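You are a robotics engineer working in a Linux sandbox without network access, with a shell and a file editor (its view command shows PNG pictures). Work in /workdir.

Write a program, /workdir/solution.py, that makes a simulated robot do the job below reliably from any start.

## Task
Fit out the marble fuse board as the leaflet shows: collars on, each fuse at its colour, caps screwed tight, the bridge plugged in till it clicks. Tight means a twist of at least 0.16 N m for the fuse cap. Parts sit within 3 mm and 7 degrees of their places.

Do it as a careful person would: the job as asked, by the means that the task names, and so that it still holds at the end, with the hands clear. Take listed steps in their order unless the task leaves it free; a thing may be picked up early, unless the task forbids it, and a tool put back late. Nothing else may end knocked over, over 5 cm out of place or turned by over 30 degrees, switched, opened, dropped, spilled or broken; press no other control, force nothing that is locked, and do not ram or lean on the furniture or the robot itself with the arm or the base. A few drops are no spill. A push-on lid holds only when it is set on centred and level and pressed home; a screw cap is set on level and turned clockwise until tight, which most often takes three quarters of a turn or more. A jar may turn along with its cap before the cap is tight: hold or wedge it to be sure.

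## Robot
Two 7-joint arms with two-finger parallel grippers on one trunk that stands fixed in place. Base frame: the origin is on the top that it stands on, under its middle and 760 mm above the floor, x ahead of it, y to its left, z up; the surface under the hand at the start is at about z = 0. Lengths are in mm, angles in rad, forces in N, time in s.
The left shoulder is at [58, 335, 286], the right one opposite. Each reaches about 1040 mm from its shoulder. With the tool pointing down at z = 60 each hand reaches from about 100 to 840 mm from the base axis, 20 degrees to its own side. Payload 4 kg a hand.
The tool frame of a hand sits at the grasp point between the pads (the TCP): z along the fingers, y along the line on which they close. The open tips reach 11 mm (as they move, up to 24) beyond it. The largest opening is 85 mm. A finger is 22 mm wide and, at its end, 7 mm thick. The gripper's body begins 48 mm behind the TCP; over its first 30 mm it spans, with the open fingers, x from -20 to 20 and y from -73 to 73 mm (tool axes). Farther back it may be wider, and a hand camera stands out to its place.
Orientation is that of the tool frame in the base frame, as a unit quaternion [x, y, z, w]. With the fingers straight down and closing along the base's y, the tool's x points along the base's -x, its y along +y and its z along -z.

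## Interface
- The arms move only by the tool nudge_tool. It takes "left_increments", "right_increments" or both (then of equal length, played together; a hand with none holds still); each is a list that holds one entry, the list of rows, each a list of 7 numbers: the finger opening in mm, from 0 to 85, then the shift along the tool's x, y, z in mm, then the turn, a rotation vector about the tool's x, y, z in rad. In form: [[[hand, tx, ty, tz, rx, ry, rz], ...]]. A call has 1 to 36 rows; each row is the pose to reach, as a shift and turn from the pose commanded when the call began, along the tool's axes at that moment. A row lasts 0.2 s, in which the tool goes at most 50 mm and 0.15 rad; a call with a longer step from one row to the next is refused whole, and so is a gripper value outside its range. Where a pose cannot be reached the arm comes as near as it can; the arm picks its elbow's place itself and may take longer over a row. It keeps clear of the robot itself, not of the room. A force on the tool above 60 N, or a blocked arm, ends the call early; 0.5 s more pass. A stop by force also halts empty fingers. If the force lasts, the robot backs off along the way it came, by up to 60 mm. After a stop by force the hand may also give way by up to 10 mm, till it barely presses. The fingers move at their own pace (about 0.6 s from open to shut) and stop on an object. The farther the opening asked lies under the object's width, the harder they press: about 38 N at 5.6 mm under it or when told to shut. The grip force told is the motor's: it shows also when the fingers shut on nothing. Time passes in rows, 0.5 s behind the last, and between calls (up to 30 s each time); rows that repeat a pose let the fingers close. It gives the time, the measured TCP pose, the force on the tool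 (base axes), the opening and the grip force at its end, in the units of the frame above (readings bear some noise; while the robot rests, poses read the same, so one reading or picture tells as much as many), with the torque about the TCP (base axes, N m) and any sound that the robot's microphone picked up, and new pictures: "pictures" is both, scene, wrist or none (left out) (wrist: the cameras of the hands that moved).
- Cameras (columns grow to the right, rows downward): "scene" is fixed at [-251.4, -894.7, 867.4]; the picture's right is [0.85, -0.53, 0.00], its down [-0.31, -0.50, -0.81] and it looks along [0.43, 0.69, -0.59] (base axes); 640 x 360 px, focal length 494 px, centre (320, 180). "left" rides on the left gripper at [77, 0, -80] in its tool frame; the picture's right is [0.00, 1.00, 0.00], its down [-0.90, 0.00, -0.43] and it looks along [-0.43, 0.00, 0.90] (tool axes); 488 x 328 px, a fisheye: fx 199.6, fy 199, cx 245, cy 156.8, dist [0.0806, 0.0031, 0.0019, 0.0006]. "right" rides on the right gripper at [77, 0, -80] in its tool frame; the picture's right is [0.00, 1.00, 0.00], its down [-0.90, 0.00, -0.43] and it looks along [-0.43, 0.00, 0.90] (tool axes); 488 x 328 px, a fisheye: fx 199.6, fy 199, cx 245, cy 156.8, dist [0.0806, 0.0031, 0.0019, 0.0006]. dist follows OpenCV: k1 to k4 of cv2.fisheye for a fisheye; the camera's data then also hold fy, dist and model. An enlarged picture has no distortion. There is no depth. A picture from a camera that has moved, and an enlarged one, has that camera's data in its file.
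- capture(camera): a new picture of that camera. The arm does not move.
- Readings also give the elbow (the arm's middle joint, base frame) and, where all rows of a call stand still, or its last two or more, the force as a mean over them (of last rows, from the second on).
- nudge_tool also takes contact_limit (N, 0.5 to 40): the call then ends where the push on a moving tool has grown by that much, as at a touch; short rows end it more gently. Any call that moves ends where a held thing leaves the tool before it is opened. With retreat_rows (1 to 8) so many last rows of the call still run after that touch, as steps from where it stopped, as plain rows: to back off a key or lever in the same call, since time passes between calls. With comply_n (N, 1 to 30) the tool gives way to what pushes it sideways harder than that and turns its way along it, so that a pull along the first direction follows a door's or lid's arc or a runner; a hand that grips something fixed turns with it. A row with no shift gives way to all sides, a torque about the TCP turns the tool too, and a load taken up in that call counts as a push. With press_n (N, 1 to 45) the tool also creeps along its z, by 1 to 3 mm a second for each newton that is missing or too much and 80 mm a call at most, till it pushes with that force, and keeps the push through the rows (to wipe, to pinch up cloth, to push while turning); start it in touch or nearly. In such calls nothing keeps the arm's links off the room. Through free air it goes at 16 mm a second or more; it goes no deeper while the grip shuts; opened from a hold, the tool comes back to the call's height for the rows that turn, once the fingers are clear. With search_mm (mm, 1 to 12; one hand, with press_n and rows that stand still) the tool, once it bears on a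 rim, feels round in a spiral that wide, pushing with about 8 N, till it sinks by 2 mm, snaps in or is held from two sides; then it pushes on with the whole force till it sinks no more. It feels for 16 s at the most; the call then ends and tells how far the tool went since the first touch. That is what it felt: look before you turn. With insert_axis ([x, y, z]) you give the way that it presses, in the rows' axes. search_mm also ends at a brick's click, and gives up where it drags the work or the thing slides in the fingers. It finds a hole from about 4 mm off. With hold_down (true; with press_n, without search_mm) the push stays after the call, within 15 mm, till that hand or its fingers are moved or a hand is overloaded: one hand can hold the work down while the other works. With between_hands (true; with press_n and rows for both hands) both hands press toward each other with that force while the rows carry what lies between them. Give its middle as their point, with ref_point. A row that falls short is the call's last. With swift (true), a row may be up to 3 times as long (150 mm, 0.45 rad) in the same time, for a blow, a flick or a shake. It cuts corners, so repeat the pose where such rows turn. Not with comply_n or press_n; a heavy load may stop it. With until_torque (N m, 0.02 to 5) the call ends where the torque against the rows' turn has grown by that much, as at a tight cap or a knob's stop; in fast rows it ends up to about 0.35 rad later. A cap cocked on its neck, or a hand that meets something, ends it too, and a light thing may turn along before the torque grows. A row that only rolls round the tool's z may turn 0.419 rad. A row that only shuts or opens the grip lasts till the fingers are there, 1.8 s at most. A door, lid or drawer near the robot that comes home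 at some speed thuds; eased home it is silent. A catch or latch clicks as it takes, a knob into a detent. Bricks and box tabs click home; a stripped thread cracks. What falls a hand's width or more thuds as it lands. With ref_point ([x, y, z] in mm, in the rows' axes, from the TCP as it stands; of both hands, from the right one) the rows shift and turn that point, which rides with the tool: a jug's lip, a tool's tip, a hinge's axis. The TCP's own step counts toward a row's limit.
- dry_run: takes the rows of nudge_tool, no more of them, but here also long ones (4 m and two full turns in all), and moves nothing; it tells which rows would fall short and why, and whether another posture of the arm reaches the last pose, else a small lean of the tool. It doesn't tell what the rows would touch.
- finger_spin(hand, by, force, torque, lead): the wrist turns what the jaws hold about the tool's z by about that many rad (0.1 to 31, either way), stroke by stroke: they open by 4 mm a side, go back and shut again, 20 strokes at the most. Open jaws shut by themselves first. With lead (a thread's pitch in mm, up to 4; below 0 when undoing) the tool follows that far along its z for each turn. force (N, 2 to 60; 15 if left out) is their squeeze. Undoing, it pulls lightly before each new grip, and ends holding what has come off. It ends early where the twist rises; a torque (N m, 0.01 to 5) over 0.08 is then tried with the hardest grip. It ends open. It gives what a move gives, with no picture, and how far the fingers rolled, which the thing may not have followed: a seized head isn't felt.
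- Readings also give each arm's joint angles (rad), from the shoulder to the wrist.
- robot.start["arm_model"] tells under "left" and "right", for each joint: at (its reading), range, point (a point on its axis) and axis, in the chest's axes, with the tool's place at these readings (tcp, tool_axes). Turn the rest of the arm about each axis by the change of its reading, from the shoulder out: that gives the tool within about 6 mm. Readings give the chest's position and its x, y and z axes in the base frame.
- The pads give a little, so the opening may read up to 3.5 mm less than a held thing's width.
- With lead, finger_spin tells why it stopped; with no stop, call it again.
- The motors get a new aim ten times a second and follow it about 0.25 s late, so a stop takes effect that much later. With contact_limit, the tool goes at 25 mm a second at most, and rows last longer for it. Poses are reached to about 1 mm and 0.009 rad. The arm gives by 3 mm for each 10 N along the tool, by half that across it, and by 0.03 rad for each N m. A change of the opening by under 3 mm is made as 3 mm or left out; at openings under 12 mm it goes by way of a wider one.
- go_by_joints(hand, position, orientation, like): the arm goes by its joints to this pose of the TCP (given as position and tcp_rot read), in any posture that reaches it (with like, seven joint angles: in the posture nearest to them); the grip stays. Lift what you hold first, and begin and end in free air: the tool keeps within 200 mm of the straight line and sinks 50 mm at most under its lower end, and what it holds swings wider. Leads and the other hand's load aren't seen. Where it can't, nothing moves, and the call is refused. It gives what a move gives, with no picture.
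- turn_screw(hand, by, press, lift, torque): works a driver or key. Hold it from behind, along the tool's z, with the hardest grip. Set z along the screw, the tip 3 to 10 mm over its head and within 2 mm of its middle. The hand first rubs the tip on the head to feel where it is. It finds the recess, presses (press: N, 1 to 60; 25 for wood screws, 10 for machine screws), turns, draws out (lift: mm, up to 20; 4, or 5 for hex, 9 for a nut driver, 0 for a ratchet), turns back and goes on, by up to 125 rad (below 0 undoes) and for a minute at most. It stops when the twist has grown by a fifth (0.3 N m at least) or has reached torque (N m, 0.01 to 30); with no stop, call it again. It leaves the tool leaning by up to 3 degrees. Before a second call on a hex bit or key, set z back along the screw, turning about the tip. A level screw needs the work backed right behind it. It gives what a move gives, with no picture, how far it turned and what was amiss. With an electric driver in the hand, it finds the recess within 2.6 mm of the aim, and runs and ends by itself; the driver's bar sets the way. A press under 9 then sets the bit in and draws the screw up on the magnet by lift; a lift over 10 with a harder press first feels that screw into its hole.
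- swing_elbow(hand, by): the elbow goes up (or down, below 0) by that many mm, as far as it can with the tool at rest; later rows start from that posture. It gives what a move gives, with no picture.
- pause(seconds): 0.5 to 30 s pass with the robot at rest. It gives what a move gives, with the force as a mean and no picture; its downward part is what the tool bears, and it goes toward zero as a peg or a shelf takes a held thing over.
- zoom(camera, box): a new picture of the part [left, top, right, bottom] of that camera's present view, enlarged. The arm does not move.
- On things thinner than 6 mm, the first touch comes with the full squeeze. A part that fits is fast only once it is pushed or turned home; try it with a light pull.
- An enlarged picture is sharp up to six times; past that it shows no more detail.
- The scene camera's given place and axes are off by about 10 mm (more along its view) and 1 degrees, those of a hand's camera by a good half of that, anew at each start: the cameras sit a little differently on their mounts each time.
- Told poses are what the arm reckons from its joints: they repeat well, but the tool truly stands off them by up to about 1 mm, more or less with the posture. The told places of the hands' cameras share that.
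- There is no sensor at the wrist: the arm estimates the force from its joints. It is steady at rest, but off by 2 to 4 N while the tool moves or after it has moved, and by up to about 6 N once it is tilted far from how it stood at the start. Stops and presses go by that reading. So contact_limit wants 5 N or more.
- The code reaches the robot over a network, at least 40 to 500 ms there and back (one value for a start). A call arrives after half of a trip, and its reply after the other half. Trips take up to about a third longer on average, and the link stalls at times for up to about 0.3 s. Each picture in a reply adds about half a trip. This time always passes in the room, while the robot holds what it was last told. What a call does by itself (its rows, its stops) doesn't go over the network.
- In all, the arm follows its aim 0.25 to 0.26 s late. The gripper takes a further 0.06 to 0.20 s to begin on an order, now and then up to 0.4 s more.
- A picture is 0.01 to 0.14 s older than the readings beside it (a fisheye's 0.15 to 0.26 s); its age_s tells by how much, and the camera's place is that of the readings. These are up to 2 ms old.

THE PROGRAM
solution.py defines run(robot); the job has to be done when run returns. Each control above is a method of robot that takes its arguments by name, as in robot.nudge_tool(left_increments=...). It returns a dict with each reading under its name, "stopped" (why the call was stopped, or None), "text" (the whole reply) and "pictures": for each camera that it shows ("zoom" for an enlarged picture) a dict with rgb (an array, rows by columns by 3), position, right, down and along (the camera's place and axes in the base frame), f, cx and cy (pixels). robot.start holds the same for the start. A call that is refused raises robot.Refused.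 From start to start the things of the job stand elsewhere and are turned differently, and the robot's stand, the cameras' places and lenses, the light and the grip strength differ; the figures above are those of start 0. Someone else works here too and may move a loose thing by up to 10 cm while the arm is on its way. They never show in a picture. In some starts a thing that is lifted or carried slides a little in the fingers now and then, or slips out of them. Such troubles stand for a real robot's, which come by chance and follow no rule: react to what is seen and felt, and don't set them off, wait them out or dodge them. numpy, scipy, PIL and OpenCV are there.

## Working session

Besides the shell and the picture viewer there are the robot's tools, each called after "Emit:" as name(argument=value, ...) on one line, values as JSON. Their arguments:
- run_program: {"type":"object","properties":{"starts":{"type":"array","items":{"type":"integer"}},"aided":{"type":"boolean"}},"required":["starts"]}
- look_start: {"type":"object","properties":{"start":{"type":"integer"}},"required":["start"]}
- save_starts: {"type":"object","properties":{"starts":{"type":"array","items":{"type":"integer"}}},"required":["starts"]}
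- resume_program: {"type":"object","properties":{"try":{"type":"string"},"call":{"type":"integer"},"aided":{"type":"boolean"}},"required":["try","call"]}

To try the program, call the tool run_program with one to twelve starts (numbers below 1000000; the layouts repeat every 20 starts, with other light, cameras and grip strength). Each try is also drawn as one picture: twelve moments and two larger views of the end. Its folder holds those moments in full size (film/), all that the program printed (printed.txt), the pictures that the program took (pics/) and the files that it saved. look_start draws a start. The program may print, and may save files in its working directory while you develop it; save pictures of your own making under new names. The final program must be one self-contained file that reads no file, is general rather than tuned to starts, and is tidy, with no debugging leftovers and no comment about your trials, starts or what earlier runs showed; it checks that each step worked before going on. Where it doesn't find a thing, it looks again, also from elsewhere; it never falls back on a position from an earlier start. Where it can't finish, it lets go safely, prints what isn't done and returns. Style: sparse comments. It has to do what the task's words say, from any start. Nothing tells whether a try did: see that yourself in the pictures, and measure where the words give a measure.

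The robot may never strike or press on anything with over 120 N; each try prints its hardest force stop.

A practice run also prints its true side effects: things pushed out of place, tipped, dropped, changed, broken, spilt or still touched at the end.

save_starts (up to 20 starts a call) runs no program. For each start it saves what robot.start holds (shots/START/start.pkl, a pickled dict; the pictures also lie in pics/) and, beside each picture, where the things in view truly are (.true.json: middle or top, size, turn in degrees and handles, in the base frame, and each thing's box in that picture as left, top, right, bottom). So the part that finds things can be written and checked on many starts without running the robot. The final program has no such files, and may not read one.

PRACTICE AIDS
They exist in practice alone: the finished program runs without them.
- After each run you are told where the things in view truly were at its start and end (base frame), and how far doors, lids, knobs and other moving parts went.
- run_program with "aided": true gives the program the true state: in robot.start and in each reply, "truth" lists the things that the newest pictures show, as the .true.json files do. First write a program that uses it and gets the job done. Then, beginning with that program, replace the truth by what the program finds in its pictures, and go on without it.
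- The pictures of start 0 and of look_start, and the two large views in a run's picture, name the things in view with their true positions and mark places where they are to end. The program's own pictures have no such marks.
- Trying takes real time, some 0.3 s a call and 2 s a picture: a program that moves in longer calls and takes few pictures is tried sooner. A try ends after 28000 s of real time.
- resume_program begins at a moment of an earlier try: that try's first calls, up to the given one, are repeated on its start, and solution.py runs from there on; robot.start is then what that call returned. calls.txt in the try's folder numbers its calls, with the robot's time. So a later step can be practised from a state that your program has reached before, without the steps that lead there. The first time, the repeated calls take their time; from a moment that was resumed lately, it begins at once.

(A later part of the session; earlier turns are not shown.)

```bash
cd /workdir; cat src/c_find*
```

```text
# ---------------------------------------------------------------- finding

def level_grid(height, pitch):
    x, y = np.meshgrid(np.arange(20, 720, pitch), np.arange(-720, 720, pitch), indexing='ij')
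    return np.stack([x, y, 0 * x + height], -1).astype(float)


class Scene:
    """The board, the wooden plates, the loose and the fitted parts, and the ground that is free of other things."""

    def __init__(self, robot):
        self.robot = robot
        self.board = None
        self.plates = []
        self.loose = []
        self.fitted = {}
        self.grid = level_grid(0, 10)
        self.free = np.zeros(self.grid.shape[:2], bool)
        self.outside = np.zeros(self.free.shape)

    def things(self, but=None, board=True, loose=True):
        things = [*self.plates, *[(part.solid, part.pose) for part in self.loose if loose and part is not but]]
        things += [(MODELS[kind], self.board @ seat) for kind, seat in self.fitted.values()]
        return things + [(BOARD, self.board)] if board and self.board is not None else things

    def ground(self, points):
        """Height of what a loose part would rest on at these places."""
        height = np.zeros(len(points))
        slabs = [(solid.boxes[0], pose) for solid, pose in self.plates + [(BOARD, self.board)] if pose is not None]
        for slab, pose in slabs:
            inside = np.all(np.abs(apply(inv(pose), points)[:, :2]) < slab[3:5], 1)
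            height[inside] = slab[5]
        return height

    def bare_spots(self, near, radius):
        """Level places on the table or a plate with nothing standing within the radius, the nearest first."""
        disc = np.array([(r * np.cos(a), r * np.sin(a), 0) for r in (radius / 2, radius) for a in np.arange(16) * np.pi / 8])
        spots = self.grid[::2, ::2][self.outside[::2, ::2] < -radius - 10]
        for spot in spots[np.argsort(norm(spots - near, axis=1))]:
            heights = self.ground(spot + disc)
            if heights.max() == heights.min() < 15 and clearance(spot + disc + Z * (heights[0] + 9), self.things() + self.robot) > 8:
                yield spot + Z * heights[0]

    def note_free(self, *views):
        """Adds the bare table that the views show, and the ground among the job's own things."""
        for view in views:
            self.free |= ndimage.binary_opening(chance_plan(view, 0, 10)[1][..., TABLE] > 0.8)
        sure = [(part.solid, part.pose) for part in self.loose if part.score > 0.5]
        corners = [apply(pose, solid.edges[::5, :3])[:, :2] for solid, pose in self.things(loose=False) + sure + self.robot]
        sides = ConvexHull(np.concatenate(corners)).equations
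        self.free |= (self.grid[..., :2] @ sides[:, :2].T + sides[:, 2]).max(-1) < 50
        self.outside = 10 * (ndimage.distance_transform_edt(~self.free) - ndimage.distance_transform_edt(self.free))

    def beyond(self, points):
        """How far the points lie outside the free ground; negative inside it."""
        cells = np.moveaxis(points[..., :2] - self.grid[0, 0, :2], -1, 0) / 10
        return ndimage.map_coordinates(self.outside, cells, order=1, mode='nearest')


class Part:
    def __init__(self, kind, pose, score):
        self.kind, self.pose, self.score = kind, pose, score
        self.solid = MODELS[kind]

    @property
    def middle(self):
        return apply(self.pose, self.solid.middle)


@functools.lru_cache(maxsize=None)
def stances(kind):
    """The ways in which a part can rest on z = 0, with its middle above the origin."""
    solid = MODELS[kind]
    upright, upturned, lying = np.eye(4), turn(X * np.pi), turn(X * np.pi / 2)
    ways = {'collar': [(upright, 1, 1), (lying, 6, 2)],
            'bridge': [(upright, 9, 2), (lying, 18, 1), (upturned, 6, 2), (turn(Y * np.pi / 2), 12, 1)]}
    poses = []
    for way, count, fold in ways.get(kind, [(upright, 1, 1), (upturned, 1, 1), (lying, 16, 1)]):
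        pose = way @ shift(*-solid.middle)
        pose = shift(z=-apply(pose, solid.edges[:, :3])[:, 2].min()) @ pose
        poses += [turn(Z * 2 * np.pi * k / count / fold) @ pose for k in range(count)]
    return np.array(poses)


def plan_of(view, height, pitch):
    """Places on a level grid that the view shows clear of the hands, their pixels, and the grid's shape."""
    places = level_grid(height, pitch)
    pixels = view.project(places)
    seen = view.shows(pixels)
    seen[seen] = np.isinf(cast_all(view.hands, view.eye, unit(places[seen] - view.eye))[0])
    return places, pixels, seen


def chance_plan(view, height, pitch):
    places, pixels, seen = plan_of(view, height, pitch)
    chances = np.zeros((*seen.shape, STUFFS), np.float32)
    chances[seen] = view.chances(pixels[seen])
    return places, chances


def blobs(places, mask, least, most):
    marks, count = ndimage.label(mask)
    sizes = np.bincount(marks.ravel())
    return [places[marks == k] for k in range(1, count + 1) if least <= sizes[k] <= most]


def find_board(views, others, expected=None):
    """The board's pose as it looks in the best of the views, or None. Any two of its coloured labels fix it."""
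    guesses = []
    for view in views:
        poses = [] if expected is None else [shift(*by) @ expected for by in itertools.product((0, -9, 9, -18, 18), repeat=2)]
        places, chances = chance_plan(view, 20, 3)
        labels = [(SOCKETS[colour][0], blob.mean(0)) for colour, paint in PAINT.items()
                  for blob in blobs(places, ndimage.gaussian_filter(chances[..., paint], 1) > 0.35, 55, 260)]
        for (x_a, a), (x_b, b) in itertools.combinations(labels, 2):
            if x_b > x_a and abs(norm(b - a) - (x_b - x_a)) < 0.12 * (x_b - x_a) + 8:
                poses.append(shift(*(a + b)[:2] / 2) @ turn(Z * np.arctan2(*(b - a)[1::-1])) @ shift(-(x_a + x_b) / 2, 58))
        guesses += [(view.likeness(BOARD, pose, others, 40), pose, view) for pose in poses]
    best = 0.15, None
    for _, pose, view in sorted(guesses, key=lambda g: -g[0])[:4]:
        for reach in (14, 6):
            pose, support = fit(BOARD, pose, [view], others, ROUGHLY_FLAT, reach=reach)
        best = max(best, (support * view.likeness(BOARD, pose, others, 40), pose), key=lambda b: b[0])
    return best[1]


def reconcile(views, boards):
    """Moves the camera on its mount until the boards that its views show are one; that board."""
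    camera, corners = views[0].camera, BOARD.edges[::60, :3]
    mount, shown = camera.mount, [view.project(apply(board, corners)) for view, board in zip(views, boards)]

    def board_at(state):
        return levelled(boards[0]) @ shift(*state[6:8]) @ turn(Z * state[8])

    def misfit(state):
        camera.mount = mount @ nudged(np.eye(4), state[:6])
        gaps = [view.project(apply(board_at(state), corners)) - pixels for view, pixels in zip(views, shown)]
        return np.r_[np.ravel(gaps) / 4, state[:6] / MOUNT_DOUBT]

    state = least_squares(misfit, np.zeros(9), x_scale='jac').x
    misfit(state)
    return board_at(state)


def levelled(pose):
    return shift(*pose[:2, 3]) @ turn(Z * np.arctan2(pose[1, 0], pose[0, 0]))


def find_plates(view, others):
    places, chances = chance_plan(view, 10, 3)
    wood = ndimage.binary_opening(chances[..., WOOD] + chances[..., BRASS] > 0.5, iterations=1)
    found = []
    for blob in blobs(places, ndimage.binary_closing(wood, iterations=2), 1500, 5000):
        centre, sides, angle = cv2.minAreaRect(blob[:, :2].astype(np.float32))
        if not np.allclose(sorted(sides), (150, 230), atol=28):
            continue
        pose = shift(*centre) @ turn(Z * np.radians(angle + 90 * (sides[0] > sides[1])))
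        pose, support = fit(Solid(PLATE, pitch=4.0), pose, [view], others, FLAT, reach=12)
        tries = [(solid, levelled(pose) @ turn(Z * half)) for solid in PLATES for half in (0, np.pi)]
        scores = [block_contrast(view, *t) for t in tries]
        found.append((support, tries[np.argmax(scores)]))
    return found


def block_contrast(view, solid, pose):
    """The block on a plate is of a redder wood than the plate around it."""
    places = np.array([(x, y, 10.0) for x in range(-70, 71, 4) for y in range(-110, 111, 4)])
    block = solid.boxes[1]
    gap = np.max(np.maximum(block[:2] - places[:, :2], places[:, :2] - block[3:5]), 1)
    places[gap < 0, 2] = block[5]
    pixels = view.project(apply(pose, places))
    colours = np.log(view.colours(pixels) + 12)
    redness = colours @ (1, -1.35, 0.35)
    wood = view.shows(pixels) & (view.chances(pixels)[:, WOOD] > 0.4)
    top, around = redness[wood & (gap < -1)], redness[wood & (gap > 6) & (gap < 30)]
    if min(len(top), len(around)) < 8:
        return 0.0
    return (np.mean(top[:, None] > around + 0.015) - 0.5) * len(top) ** 0.25


class Search:
    """Looks in one view for what the known things do not explain."""

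    def __init__(self, view, scene, known=()):
        self.view, self.scene = view, scene
        self.others = [*scene.things(loose=False), *known, *scene.robot]
        pure = view.camera.chances(view.rgb)
        self.chances = pure @ LOOKS.T
        self.light = view.rgb.mean(2)
        grid = np.stack(np.meshgrid(*[np.arange(2, n + 2, 4.0) for n in view.size]), -1)
        rays = view.rays(grid.reshape(-1, 2))
        far, stuff, which = (a.reshape(grid.shape[:2]) for a in cast_all([*view.hands, *self.others], view.eye, rays))
        grow = lambda a: a.repeat(4, 0).repeat(4, 1)[:view.size[1], :view.size[0]]
        self.far = grow(far)
        self.masked = grow(ndimage.binary_dilation((which >= 0) & (which < len(view.hands)), iterations=2))
        stuff = grow(np.where(which < 0, TABLE, stuff))
        usual = np.take_along_axis(self.chances, stuff[..., None], 2)[..., 0]
        bare = pure[..., TABLE] + pure[..., WOOD] + 0.8 * pure[..., BRASS]
        self.plain = np.clip(np.where(np.isin(stuff, (TABLE, WOOD)), bare, usual + (stuff == OTHER_STUFF)), 0, 1)

    def cells(self, pixels):
        cells = np.clip(pixels + 0.5, 0, self.view.size - 1).astype(int)
        return cells[..., 1], cells[..., 0]

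    def scores(self, solid, pose, moves, count=20):
        """For each move: how well the colours in and around the solid's outline agree with it."""
        view = self.view
        corners = view.project(apply(pose, solid.edges[:, :3]))
        margin = 6 * view.f / norm(pose[:3, 3] - view.eye)
        grid = np.stack(np.meshgrid(*np.linspace(corners.min(0) - margin, corners.max(0) + margin, count).T), -1)
        grid = grid.reshape(-1, 2)
        far, stuff = solid.cast(apply(inv(pose), view.eye), view.rays(grid) @ pose[:3, :3])
        inside = np.isfinite(far)
        around = ndimage.binary_dilation(inside.reshape(count, count), iterations=count // 7).ravel() & ~inside
        pixels = grid + (view.project(pose[:3, 3] + moves) - view.project(pose[:3, 3]))[:, None]
        cells = self.cells(pixels)
        free = view.shows(pixels, 0) & ~self.masked[cells]
        seen = free & inside & (self.far[cells] > far - 3)
        match, plain = self.chances[(*cells, stuff)], self.plain[cells]
        mean = lambda value, where: np.sum(value * where, 1) / (where.sum(1) + 1e-6)
        total, weights = 0.0, 1e-6
        for s in np.unique(stuff[inside]):
            where = seen & (stuff == s)
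            weight, agree = where.sum(1) ** 0.4, mean(match, where)
            if s == GLASS:
                light = self.light[cells]
                agree = np.clip(6 - 6 * mean(light, where) / (mean(light, seen & ~where) + 1), 0, 1)
            total, weights = total + weight * np.log(0.04 + agree), weights + weight
        whole = np.minimum(1, 1.3 * mean(free, inside[None])) * np.minimum(1, 3 * mean(seen, inside[None]))
        new = np.minimum(1, 1.6 * mean(1 - plain, seen))
        return np.exp(total / weights) * mean(plain, free & around) * whole ** 2 * new

    def seeds(self, key, near, within):
        places, pixels, seen = plan_of(self.view, 28, 3)
        cells = self.cells(pixels)
        odd = np.where(seen & ~self.masked[cells], 1 - self.plain[cells], 0)
        wide = ndimage.distance_transform_edt(odd > 0.5) > 11
        wide = ndimage.binary_propagation(wide, mask=ndimage.binary_opening(odd > 0.5, iterations=4))
        plan = odd * self.chances[(*cells, key)] * ~ndimage.binary_dilation(wide, iterations=4)
        if near is not None:
            plan *= norm(places[..., :2] - near[:2], axis=2) < within
        plan = ndimage.uniform_filter(plan, 7) * (ndimage.maximum_filter(plan, 7) > 0.5)
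        for _ in range(16):
            cell = np.unravel_index(plan.argmax(), plan.shape)
            if plan[cell] < (0.22 if key in (DARK, WHITE) else 0.05):
                return
            plan[norm(places - places[cell], axis=2) < 27] = 0
            yield places[cell]

    def parts(self, kinds, near=None, within=None):
        """All parts of these kinds that the view shows, the surest first."""
        moves = np.array([(x, y, 0.0) for x in np.arange(-21, 22, 3.5) for y in np.arange(-21, 22, 3.5)])
        found = []
        for kind in kinds:
            solid, guesses, tried = MODELS[kind], [], []
            for seed in self.seeds(KEY_STUFF[kind], near, within):
                base = shift(*seed[:2], self.scene.ground(seed[None])[0])
                for pose in base @ stances(kind):
                    score = self.scores(solid, pose, moves, 14)
                    guesses.append((score.max() * self.odds(kind, pose) ** 2, shift(*moves[score.argmax()]) @ pose))
            for score, pose in sorted(guesses, key=lambda g: -g[0]):
                rivals = [(s, t) for s, t in tried if norm(apply(t, solid.middle) - apply(pose, solid.middle)) < 24]
                if score > 0.16 and len(rivals) < 4 and all(score > 0.6 * s and t[:3, 2] @ pose[:3, 2] < 0.9 for s, t in rivals):
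                    tried.append((score, pose))
                    found.append(self.settle(kind, pose, thorough=False))
        kept = []
        for part in sorted(found, key=lambda p: -p.score):
            if part.score > SURE and all(norm(part.middle - k.middle) > 26 for k in kept):
                kept.append(part)
        return kept

    def settle(self, kind, pose, thorough=True):
        """Fits a loose part from a rough pose: flat on its ground or, at an edge, propped on it."""
        solid = MODELS[kind]
        middle = apply(pose, solid.middle)
        ring = 0.7 * solid.radius * np.array([(np.cos(a), np.sin(a), 0) for a in np.arange(12) * np.pi / 6])
        heights = self.scene.ground(middle + ring)
        up = np.abs(pose[2, :3]).argmax()
        flat = nudged(shift(*middle), np.r_[0, 0, 0, np.cross(pose[:3, up] * np.sign(pose[2, up]), Z)]) @ pose
        lowest = apply(flat, solid.edges[:, :3])[:, 2].min()
        starts = [(level, np.zeros(3), 0.025) for level in set(heights if thorough else self.scene.ground(middle[None]))]
        if len(starts) > 1:
            rise = unit(ring.T @ (heights - heights.mean()))
            starts.append((heights.min() + 0.6 * np.ptp(heights), 0.22 * np.cross(rise, Z), 0.1))
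        found = []
        for level, lean, doubt in starts:
            sight = middle - self.view.eye
            start = nudged(shift(*middle), np.r_[sight * (level - lowest) / sight[2], lean]) @ flat
            fitted, support = fit(solid, start, [self.view], self.others, (5, 5, 40 * doubt, doubt, doubt, 0.25))
            found.append(self.judged(kind, fitted, support))
        return max(found, key=lambda part: part.score)

    def refit(self, part):
        """Fits a loose part from its last pose, however it rests."""
        pose, support = fit(part.solid, part.pose, [self.view], self.others, (4, 4, 2, 0.06, 0.06, 0.15))
        return self.judged(part.kind, pose, 0.85 * support)

    def covers(self, part):
        pixel = self.view.project(part.middle)
        return self.view.shows(pixel, 25) and not self.masked[self.cells(pixel)]

    def judged(self, kind, pose, support):
        """The fitted part with its score, brought nearer to the eye if it has sunk into its ground."""
        colours = self.scores(MODELS[kind], pose, np.zeros((1, 3)), 36)[0]
        points = apply(pose, MODELS[kind].edges[:, :3])
        sight, sunk = points.mean(0) - self.view.eye, max(self.scene.ground(points).min() - points[:, 2].min(), 0)
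        return Part(kind, shift(*sight * sunk / sight[2]) @ pose, float(np.sqrt(support * colours)) * self.odds(kind, pose))

    def odds(self, kind, pose):
        """Lower for a way of resting that a part seldom keeps."""
        if kind == 'collar':
            return 1.0 if abs(pose[2, 2]) > 0.7 else 0.7
        if kind == 'bridge':
            holders = [apply(p, s.boxes[1, :6].reshape(2, 3).mean(0)) for s, p in self.scene.plates]
            holders += [apply(self.scene.board, np.r_[PLUG, 0])] if self.scene.board is not None else []
            held = pose[2, 2] > 0.7 and any(norm((h - pose[:3, 3])[:2]) < 25 for h in holders)
            return 1.0 if held or abs(pose[2, 1]) > 0.7 else 0.7
        return 0.8 if kind != 'cap' and pose[2, 2] < -0.7 else 1.0
```

```bash
cd /workdir; cat src/b_things* src/c_see*; cat dev/build.sh dev/mk.sh dev/hooks.py
```

```text
SOCKETS = {'green': (-68.0, -14.0), 'red': (0.0, -14.0), 'blue': (68.0, -14.0)}
PAINT = {'green': GREEN, 'red': RED, 'blue': BLUE}
PLUG = (66.0, 49.0)


def board_model():
    pieces = [box(WHITE, (-107, 107), (-75, 75), (0, 20), bevel=3),
              box(WHITE, (-93, 6), (39, 59), (20, 33)),
              box(WHITE, (PLUG[0] - 23, PLUG[0] + 23), (PLUG[1] - 12, PLUG[1] + 12), (20, 38))]
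    pieces += [tube(BRASS, (33, 35.4), 3.4, at=(x, 49)) for x in range(-80, 0, 18)]
    pieces += [tube(DARK, (38, 38.1), 2.7, at=(PLUG[0] + x, PLUG[1])) for x in (-9.5, 9.5)]
    for colour, (x, y) in SOCKETS.items():
        pieces += [box(PAINT[colour], (x - 28.9, x + 28.9), (-70, -46), (20, 20.2)),
                   box(WHITE, (x - 27.8, x + 27.8), (y - 27.8, y + 27.8), (20, 25.5)),
                   tube(WHITE, (25.5, 36), 26, at=(x, y)),
                   tube(BRASS, (36, 58.3), 17.3, bore=15.6, at=(x, y)),
                   tube(OTHER_STUFF, (36, 54), 15.5, at=(x, y))]
    return Solid(*pieces, pitch=3.0)


def fuse_model(paint):
    return Solid(tube(BRASS, (0, 6), 4), tube(WHITE, (6, 12), (6, 11)), tube(WHITE, (12, 24.7), 11),
                 tube(paint, (24.7, 44.5), 11.1), tube(WHITE, (44.5, 46.3), (11, 10.7)), tube(BRASS, (46.3, 50), 8.8),
                 tube(paint, (50, 50.1), 6), pitch=1.5)


BOARD = board_model()
PLATE = box(WOOD, (-75, 75), (-115, 115), (0, 10))
PLATES = (Solid(PLATE, box(WOOD, (25, 55), (-110, 110), (10, 32)), pitch=4.0),
          Solid(PLATE, box(WOOD, (28, 52), (-100, -50), (10, 26)), pitch=3.0))
BRIDGE = (box(DARK, (-19.8, 19.8), (-8.9, 8.9), (14.4, 42), bevel=2.3),
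          *[tube(BRASS, (0.3, 14.4), 2.2, at=(x, 0)) for x in (-9.5, 9.5)])
MODELS = {
    'collar': Solid(*[tube(stuff, z, 24.8, bore=18.4) for stuff, z in ((DARK, (0, 1.7)), (GLOSS, (1.7, 16.3)), (DARK, (16.3, 18)))],
                    *[tube(SHEEN, (z, z + 0.05), 23.5, bore=19.4) for z in (-0.05, 18)]),
    'cap': Solid(tube(BRASS, (0, 12.9), (13.7, 15), bore=12.5), tube(WHITE, (12.9, 26.8), 18.75, bore=12.5),
                 tube(WHITE, (26.8, 36), (18.75, 17.15)), tube(GLASS, (36, 36.05), 5.7)),
    'bridge': Solid(*BRIDGE, pitch=1.5),
    **{colour + ' fuse': fuse_model(paint) for colour, paint in PAINT.items()},
}
CLOSE_UP = {
    **MODELS,
    'collar': Solid(*[tube(DARK, z, r, bore=18.7) for z, r in (((0, 1.8), (23, 24.8)), ((1.8, 16.2), 24.8), ((16.2, 18), (24.8, 23)))]),
    'bridge': Solid(*BRIDGE, box(SHEEN, (-18.3, 18.3), (-7.4, 7.4), (42, 42.05), bevel=0.01), pitch=1.5),
}
KEY_STUFF = {'collar': DARK, 'bridge': DARK, 'cap': WHITE, **{c + ' fuse': paint for c, paint in PAINT.items()}}
ARM_BASE = Solid(tube(OTHER_STUFF, (0, 290), 56), pitch=12.0)


def tip_reach(opening):
    """How far the finger tips stand out beyond the TCP; the fingers swing on links."""
    return np.sqrt(57.15 ** 2 - (opening / 2 - 4.9) ** 2) - 32.04


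@functools.lru_cache(maxsize=None)
def hand_model(opening):
    half, tip = opening / 2, tip_reach(opening)
    pieces = [box(DARK, (-20, 20), (-40, 40), (-85, -48)), box(DARK, (-48, 42), (-42, 42), (-140, -72)),
              box(DARK, (-45, 85), (-45, 45), (-170, -135)), box(DARK, (60, 102), (-25, 25), (-115, -70))]
    for side in (-1, 1):
        for x, y, z in ((11, (half, half + 7.5), (tip - 37.5, tip)),
                        (10, (half + 7.5, half + 12), (tip - 37.5, tip - 16)),
                        (15, (half + 1, half + 24), (tip - 50, tip - 33)),
                        (20, (min(half, 20), min(half + 42, 73)), (-85, tip - 48))):
            pieces.append(box(DARK, (-x, x), sorted(side * v for v in y), z))
    return Solid(*pieces, pitch=7.0)


# ---------------------------------------------------------------- seeing

FLAT = (10, 10, 0.4, 0.002, 0.002, 0.1)
ROUGHLY_FLAT = (10, 10, 8, 0.015, 0.015, 0.1)
MOUNT_DOUBT = (6, 6, 10, 0.012, 0.012, 0.012)
SURE = 0.3


def colour_table():
    """For each colour, with the marble at 200, the chance of each stuff."""
    levels = np.log((np.arange(48) + 0.5) ** 2 / 8 + 12)
    r, g, b = (c.ravel() for c in np.meshgrid(levels, levels, levels, indexing='ij'))
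    tone = np.c_[(r + g + b) / 3, r - g, b - g] * 100
    odds = np.zeros((len(tone), STUFFS))
    odds[:, OTHER_STUFF] = 2e-8
    for stuff, weight, light, red, blue, *spread, red_slope, blue_slope, blue_by_red in COLOURS:
        off = tone - (light, red, blue)
        off[:, 2] -= blue_slope * off[:, 0] + blue_by_red * off[:, 1]
        off[:, 1] -= red_slope * off[:, 0]
        odds[:, stuff] += weight / np.prod(spread) * (1 + np.sum((off / spread) ** 2, 1) / 12) ** -7.5
    return (odds / odds.sum(1, keepdims=True)).astype(np.float32).reshape(48, 48, 48, STUFFS)


class Camera:
    """What is known of a hand's camera: its place on the tool and the colour that it gives to marble."""

    table = None

    def __init__(self, mount):
        self.told = self.mount = mount
        self.white = np.array([185.0, 172.0, 158.0])
        if Camera.table is None:
            Camera.table = colour_table()

    def chances(self, colours):
        cell = np.clip(np.sqrt(colours * (1600 / self.white)), 0, 47).astype(np.uint8)
        return self.table[cell[..., 0], cell[..., 1], cell[..., 2]]


class View:
    """An enlarged picture, with the hands that stood in it."""

    def __init__(self, picture, camera, tool, hands):
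        self.rgb = cv2.GaussianBlur(picture['rgb'].astype(np.float32), (0, 0), 0.7)
        self.f, self.centre = picture['f'], np.array([picture['cx'], picture['cy']]) - 0.5
        self.size = np.array(self.rgb.shape[1::-1])
        self.camera, self.tool, self.hands = camera, tool, hands

    @property
    def pose(self):
        return self.tool @ self.camera.mount

    @property
    def eye(self):
        return self.pose[:3, 3]

    def project(self, points):
        local = apply(inv(self.pose), points)
        return local[..., :2] / np.maximum(local[..., 2:], 1e-3) * self.f + self.centre

    def rays(self, pixels):
        return unit(np.c_[(pixels - self.centre) / self.f, np.ones(len(pixels))]) @ self.pose[:3, :3].T

    def shows(self, pixels, margin=3):
        return np.all((pixels > margin) & (pixels < self.size - 1 - margin), -1)

    def colours(self, pixels):
        flat = np.clip(pixels, -9, 9999).reshape(-1, 2).astype(np.float32)
        rows = np.resize(flat, (len(flat) // 1024 + 1, 1024, 2))
        found = cv2.remap(self.rgb, rows, None, cv2.INTER_LINEAR, borderMode=cv2.BORDER_REPLICATE)
        return found.reshape(-1, 3)[:len(flat)].reshape(*pixels.shape[:-1], 3)

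    def chances(self, pixels):
        return self.camera.chances(self.colours(pixels))

    def surface(self, solid, pose, others, count=22):
        """Pixels on a grid at which the solid shows, their stuff, and which share of it they are."""
        pixels = self.project(apply(pose, solid.edges[:, :3]))
        low, high = np.clip([pixels.min(0), pixels.max(0)], -self.size, 2 * self.size)
        grid = np.stack(np.meshgrid(*np.linspace(low, high, count).T), -1).reshape(-1, 2)
        far, stuff, _ = cast_all([(solid, pose)], self.eye, self.rays(grid))
        grid, stuff, far = (a[np.isfinite(far)] for a in (grid, stuff, far))
        seen = self.shows(grid) & (cast_all([*others, *self.hands], self.eye, self.rays(grid))[0] > far - 3)
        return grid[seen], stuff[seen], seen.sum() / max(len(seen), 1)

    def likeness(self, solid, pose, others, count=22):
        """How well the colours agree with the solid at that pose, from 0 to 1."""
        pixels, stuff, _ = self.surface(solid, pose, others, count)
        match = np.sum(self.chances(pixels) * LOOKS[stuff], 1)
        kinds = [(np.sqrt(np.sum(stuff == s)), match[stuff == s].mean()) for s in set(stuff) - {OTHER_STUFF}]
        return sum(n * m for n, m in kinds) / (sum(n for n, _ in kinds) + 0.5)


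class Edges:
    """The edges of a solid that a view should show, each with the steps in colour found across it."""

    def __init__(self, view, solid, pose, others, reach):
        self.view = view
        eye = apply(inv(pose), view.eye)
        rows = solid.outline(eye)
        shown = view.shows(view.project(apply(pose, rows[:, :3])))
        rows, flank = rows[shown], np.flatnonzero(shown) >= len(solid.edges)
        sight = rows[:, :3] - eye
        depth = norm(sight, axis=1)
        across = unit(np.cross(rows[:, 3:6], sight))
        (far_a, a), (far_b, b) = (solid.cast(eye, unit(sight + s * across)) for s in (-0.12, 0.12))
        gap_a, gap_b = np.minimum(far_a - depth, 99), np.minimum(far_b - depth, 99)
        step = np.abs(gap_a - gap_b) > 2.5
        keep = (np.abs(np.minimum(gap_a, gap_b)) < np.where(flank, 5, 0.9)) & (step | (a != b) & (rows[:, 9] == 0))
        keep &= (a != OTHER_STUFF) | (b != OTHER_STUFF)
        keep &= norm(np.cross(rows[:, 3:6], unit(sight)), axis=1) > 0.3
        for side in (-1.5, 1.5):
            rays = unit(sight[keep] + side * across[keep]) @ pose[:3, :3].T
            keep[keep] = cast_all([*others, *view.hands], view.eye, rays)[0] > depth[keep] - 4
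        outward = across * np.where(gap_a < gap_b, 1, -1)[:, None]
        self.points = (rows[:, :3] + rows[:, 6:9] + rows[:, 9:] * outward)[keep]
        self.count = len(self.points)
        if not self.count:
            return
        world = apply(pose, self.points)
        self.start = view.project(world)
        along = unit(view.project(world + 0.1 * rows[keep, 3:6] @ pose[:3, :3].T) - self.start)
        normal = along[:, ::-1] * (1, -1)
        side = np.sum((view.project(world + 0.1 * across[keep] @ pose[:3, :3].T) - self.start) * normal, 1)
        self.normal = normal * np.sign(side)[:, None]
        self.scale = view.f / np.median(depth[keep])
        self.search(along, a[keep], b[keep], reach)

    def search(self, along, a, b, reach):
        pace = max(0.8, reach * self.scale / 14, self.scale / 5)
        width = int(np.clip(1.0 * self.scale / pace, 2, 5))
        half = int(reach * self.scale / pace) + width + 3
        offsets = np.arange(-half, half + 1) * pace
        line = self.start[:, None] + offsets[:, None] * self.normal[:, None]
        colours = np.mean([self.view.colours(line + s * pace * along[:, None]) for s in (-1.5, 0, 1.5)], 0)
        slope = norm(np.gradient(colours, axis=1), axis=2)
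        strength = slope / (slope + 3 + 0.03 * colours.mean(2))
        chances = self.view.camera.chances(colours)
        is_a, is_b = (np.sum(chances * LOOKS[s][:, None], 2) for s in (a, b))
        lead = is_a - is_b
        change = np.r_[-np.ones(width), 0, np.ones(width)] / -width
        change = ndimage.correlate1d(lead, change, axis=1, mode='nearest')
        change /= np.where((a == OTHER_STUFF) | (b == OTHER_STUFF), 0.8, 1.4)[:, None]
        lighter = -np.gradient(colours.mean(2), axis=1) * 1.7 / (slope + 1e-6)
        change += 0.5 * lighter * np.clip(LIGHTNESS[a] - LIGHTNESS[b], -0.6, 0.6)[:, None]
        before, after = np.roll(slope, 1, 1), np.roll(slope, -1, 1)
        peak = (slope >= before) & (slope > after) & self.view.shows(line, 1)
        peak[:, [0, -1]] = False
        self.offsets = offsets + pace * np.clip((after - before) / (4 * slope - 2 * after - 2 * before + 1e-6), -1, 1)
        self.quality = peak * strength ** 2 * np.clip(0.2 + change, 0, 1)

    def match(self, pose, blur):
        """For each edge, how far off the matching step lies, in pixels, and the weight of that match."""
        now = np.sum((self.view.project(apply(pose, self.points)) - self.start) * self.normal, 1)
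        off = self.offsets - now[:, None]
        share = self.quality * np.exp(-0.5 * (off / (blur * self.scale + 0.4)) ** 2)
        total = share.sum(1)
        return np.sum(share * off, 1) / (total + 1e-9), total / (total + 0.12)

    def slopes(self, pose, frame):
        """Change of each edge's offset with a shift and turn of the solid in that frame."""
        world = apply(pose, self.points)
        local = apply(inv(self.view.pose), world)
        push = np.c_[self.normal, -np.sum(self.normal * local[:, :2], 1) / local[:, 2]] * self.view.f / local[:, 2:]
        push = push @ self.view.pose[:3, :3].T @ frame[:3, :3]
        return np.c_[push, np.cross(apply(inv(frame), world), push)]


def nudged(frame, step):
    return frame @ shift(*step[:3]) @ turn(step[3:]) @ inv(frame)


def fit(solid, pose, views, others, doubt, axes=None, reach=5.0, mount_doubt=None):
    """The pose, near the one given, at which the solid's edges lie on those in the views, and their support.

    doubt is how far off the given pose may be: along and about the axes, or else those of the base.
    With mount_doubt the place of the camera on the tool is fitted too.
    """
    frame = shift(*apply(pose, solid.middle))
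    if axes is not None:
        frame[:3, :3] = axes[:3, :3]
    prior = 1 / np.r_[doubt, [] if mount_doubt is None else mount_doubt] ** 2
    camera, given, state = views[0].camera, pose, np.zeros(len(prior))
    mount, support = camera.mount, 0.0
    for span in [r for r in (reach, reach / 2, reach / 4) if r > 1.6] + [1.5]:
        sets = [e for e in (Edges(view, solid, pose, others, span) for view in views) if e.count > 5]
        if not sets:
            return pose, 0.0
        for blur in span * np.array([0.6, 0.45, 0.35, 0.25, 0.2, 0.2]):
            matrix, pull, weights = np.diag(prior), -prior * state, []
            for edges in sets:
                off, weight = edges.match(pose, blur)
                slopes = edges.slopes(pose, shift(*state[:3] @ frame[:3, :3].T) @ frame)
                if mount_doubt is not None:
                    slopes = np.c_[slopes, -edges.slopes(pose, edges.view.pose)]
                weights.append(weight)
                weight = weight * min(1, 60 / edges.count) / ((0.1 + 0.5 * blur) * edges.scale + 0.3) ** 2
                matrix, pull = matrix + slopes.T * weight @ slopes, pull + slopes.T * weight @ off
            state = state + np.linalg.solve(matrix, pull)
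            pose = nudged(frame, state[:6]) @ given
            if mount_doubt is not None:
                camera.mount = mount @ nudged(np.eye(4), state[6:])
            support = np.concatenate(weights).mean()
    return pose, support
#!/bin/sh
cd /workdir/src; cat a_head.py b_solid.py b_things.py b_colours.py c_see.py c_find.py d_arm.py e_rig.py f_plan.py g_job.py
#!/bin/sh
# dev build with recorder: mk.sh [sim limit] [real limit] [extra file]
cd /workdir; dev/build.sh > dev/prog.py
[ -n "$3" ] && cat "$3" >> dev/prog.py
{ cat dev/prog.py; echo "_LIMIT=${1:-900}; _REAL=${2:-7200}"; python3 -c "print('_SOURCE='+repr(open('dev/prog.py').read()))"; cat dev/hooks.py; } > solution.py
python3 -c "import ast;ast.parse(open('solution.py').read())"


# ---- development recorder
import pickle as _pickle, time as _time, sys as _sys, traceback as _tb, os as _os
class _Recorder:
    def __init__(s, robot):
        s._r = robot; s.start = robot.start; s.Refused = robot.Refused; s._f = open('calls.pkl', 'wb'); s._t0 = _time.time(); s._t = 0
        _pickle.dump(robot.start, s._f); s._f.flush()
    def __getattr__(s, name):
        def call(**kw):
            if s._t > _LIMIT or _time.time() - s._t0 > _REAL: raise SystemExit('time limit')
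            fr = _sys._getframe(1); st = []
            while fr is not None and len(st) < 9:
                st.append('%s:%d' % (fr.f_code.co_name, fr.f_lineno)); fr = fr.f_back
            try: r = getattr(s._r, name)(**kw)
            except s._r.Refused as e:
                _pickle.dump((name, kw, str(e), st, _time.time() - s._t0), s._f); s._f.flush(); raise
            s._t = r.get('t', s._t) or s._t
            _pickle.dump((name, kw, r, st, _time.time() - s._t0), s._f); s._f.flush()
            return r
        return call
_run = run
def run(robot):
    rec = _Recorder(robot)
    open('program.py', 'w').write(_SOURCE)
    try: _run(rec)
    except SystemExit as e: print('ABORT', e)
    print('sim time %.0f real %.0f' % (rec._t, _time.time() - rec._t0))
```

```bash
cd /workdir; ls runs | tail -20; cat dev/rec.py | head -80; cat dev/events.py; cat dev/ed.py
```

```text
010_start104
010_start107
010_start109
010_start112
010_start113
010_start115
010_start118
010_start119
011_start202
011_start204
011_start205
011_start206
011_start208
011_start209
011_start210
011_start211
011_start213
011_start214
011_start216
011_start217
import pickle,sys,glob,os,re,time
os.environ['OMP_NUM_THREADS']=os.environ['OPENBLAS_NUM_THREADS']='1'
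def load_prog(path=None):
    if path: exec(compile(open(path).read(),path,'exec'),globals())
    else:
        for n in 'a_head b_solid b_things b_colours c_see c_find d_arm e_rig f_plan g_job'.split():
            exec(compile(open(f'/workdir/src/{n}.py').read(),f'/workdir/src/{n}.py','exec'),globals())
    np.set_printoptions(suppress=True,precision=2,linewidth=200)
def rundir(n): return sorted(glob.glob('/workdir/runs/*_start%s'%n))[-1] if '_' not in str(n) else '/workdir/runs/'+n
def records(n):
    f=open(rundir(n)+'/calls.pkl','rb'); start=pickle.load(f); R=[]
    while True:
        try: R.append(pickle.load(f))
        except EOFError: return start,R
def pose_of(r,h):
    T=shift(*r[h+'_position']); T[:3,:3]=Rotation.from_quat(r[h+'_tcp_rot']).as_matrix(); return T
def mont(ims,cols,out='/workdir/pics/m.png',sc=1):
    ims=[cv2.resize(i,None,fx=sc,fy=sc,interpolation=cv2.INTER_AREA if sc<1 else cv2.INTER_CUBIC) for i in ims]
    H=max(i.shape[0] for i in ims); W=max(i.shape[1] for i in ims)
    M=np.zeros(((len(ims)+cols-1)//cols*H,cols*W,3),np.uint8)
    for k,i in enumerate(ims): M[k//cols*H:k//cols*H+i.shape[0],k%cols*W:k%cols*W+i.shape[1]]=i
    cv2.imwrite(out,M[...,::-1])
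def line(k,rec,arms,prev):
    name,kw,r,st,real=rec
    where='<'.join(s.split(':')[0] for s in st if s.split(':')[0] not in('call','rows','play','line','in_reach','persist','<genexpr>','run','<listcomp>','<module>','fill'))[:38]
    if isinstance(r,str): return '%3d %s %s REFUSED %s'%(k,name,where,r)
    hs=[h for h in HANDS if h+'_increments' in kw or kw.get('hand')==h or kw.get('camera')==h]
    out='%3d %5.1f %-5s %-38s'%(k,r.get('t',0) or 0,name[:5],where)
    if name=='zoom': return out+hs[0][0]
    if name=='dry_run': return out+r['text'][-150:].replace('\n',' ')
    for h in hs:
        q=np.array(r[h+'_joint angles']); n=len(kw[h+'_increments'][0]) if h+'_increments' in kw else 0
        out+=' %s n%d %s w%.0f F%s Tz%.2f sw%.2f'%(h[0],n,np.round(r[h+'_position']).astype(int),r[h+'_width'],np.round(r[h+'_force']).astype(int),r[h+'_torque'][2],float(np.ravel(arms[h].swivel(q))[0]))
        if VERB: out+=' q%s'%q.round(1)
    ex=[l for l in r['text'].split('\n') if re.search('heard|short|stopped|rolled|since the first|strokes|elbow went',l)]
    return out+' '+' | '.join(e[:110] for e in ex)
VERB=False
def show(n,a=0,b=9999,pat=None):
    start,R=records(n); arms={h:Arm(start,h) for h in HANDS}
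    for k in range(a,min(b,len(R))):
        l=line(k,R[k],arms,None)
        if not pat or re.search(pat,l): print(l)
def zooms(n,ks,cols=4,sc=.8):
    start,R=records(n); ims=[]
    for k in ks:
        if R[k][0]=='zoom':
            im=R[k][2]['pictures']['zoom']['rgb'].copy(); cv2.putText(im,str(k),(5,25),0,.9,(255,255,0),2); ims.append(im)
    mont(ims,cols,sc=sc)
class Stop(BaseException): pass
class Replay:
    class Refused(Exception): pass
    def __init__(s,n,upto=9999): s.start,s.R=records(n); s.k=0; s.upto=upto; s.truth=s.start.get('truth')
    def __getattr__(s,name):
        def call(**kw):
            if s.k>=min(s.upto,len(s.R)): raise Stop()
            rec=s.R[s.k]
            if rec[0]!=name: print('DIVERGED at',s.k,name,rec[0]); raise Stop()
            s.k+=1
            if isinstance(rec[2],str): raise s.Refused(rec[2])
            s.truth=rec[2].get('truth') or s.truth
            return rec[2]
        return call
def replay(n,upto=9999):
    rb=Replay(n,upto); j=Job(rb); j.end=lambda:None
    try: j.run()
    except Stop: pass
    return j,rb
def draw(v,things,others=(),sc=1.5):
    im=cv2.resize(np.clip(v.rgb*200/v.camera.white,0,255).astype(np.uint8),None,fx=sc,fy=sc,interpolation=cv2.INTER_CUBIC)
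    for solid,pose in things:
        e=Edges(v,solid,pose,[o for o in others if o[1] is not pose],1.5)
        if not e.count: continue
        off,w=e.match(pose,0.3)
        for p,ww in zip(e.start,w): cv2.circle(im,tuple(((p+.5)*sc*16-8).astype(int)),20,(0,255,255) if ww>0.4 else (255,0,255),-1,cv2.LINE_AA,4)
    return im
def true_board(truth):
    t=[t for t in truth if t['name']=='marble fuse board']
    return shift(*t[0]['centre'][:2],0)@turn(Z*np.radians(t[0]['yaw'])) if t else None
KIND={'socket collar':'collar','fuse cap':'cap','two pin bridge':'bridge','green fuse':'green fuse','red fuse':'red fuse','blue fuse':'blue fuse'}
if __name__=='__main__':
exec(open('/workdir/dev/rec.py').read().split("if __name__")[0]); load_prog()
FIX=('marble fuse board','fuse rack','cap board','crisper box','nutcracker','fuse board leaflet','coffee mill')
for n in sys.argv[1:]:
    start,R=records(n); print('==',n); last={}
    for k,rec in enumerate([(0,0,start)]+R):
        r=rec[2]
        if isinstance(r,str): continue
        for t in r.get('truth') or []:
            if t['name'] in FIX:
                v=np.r_[t['centre'],t['yaw']]
                if t['name'] not in last: last[t['name']]=(v,k-1)
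                elif np.abs(v-last[t['name']][0]).max()>2.5: print('  ',t['name'],last[t['name']][0],'->',v,'calls',last[t['name']][1],k-1); last[t['name']]=(v,k-1)
                else: last[t['name']]=(last[t['name']][0],k-1)
def sub(p,a,b):
    s=open(p).read(); assert s.count(a)==1,(p,a,s.count(a)); open(p,'w').write(s.replace(a,b))
def cut(p,a,z,b):
    s=open(p).read(); assert s.count(a)==1,(p,a,s.count(a)); i=s.index(a); j=s.index(z,i); open(p,'w').write(s[:i]+b+s[j:])
F,P,R,J,A,S,M=['/workdir/'+x for x in('src/c_find.py','src/f_plan.py','src/e_rig.py','src/g_job.py','src/d_arm.py','src/c_see.py','dev/mock.py')]
```

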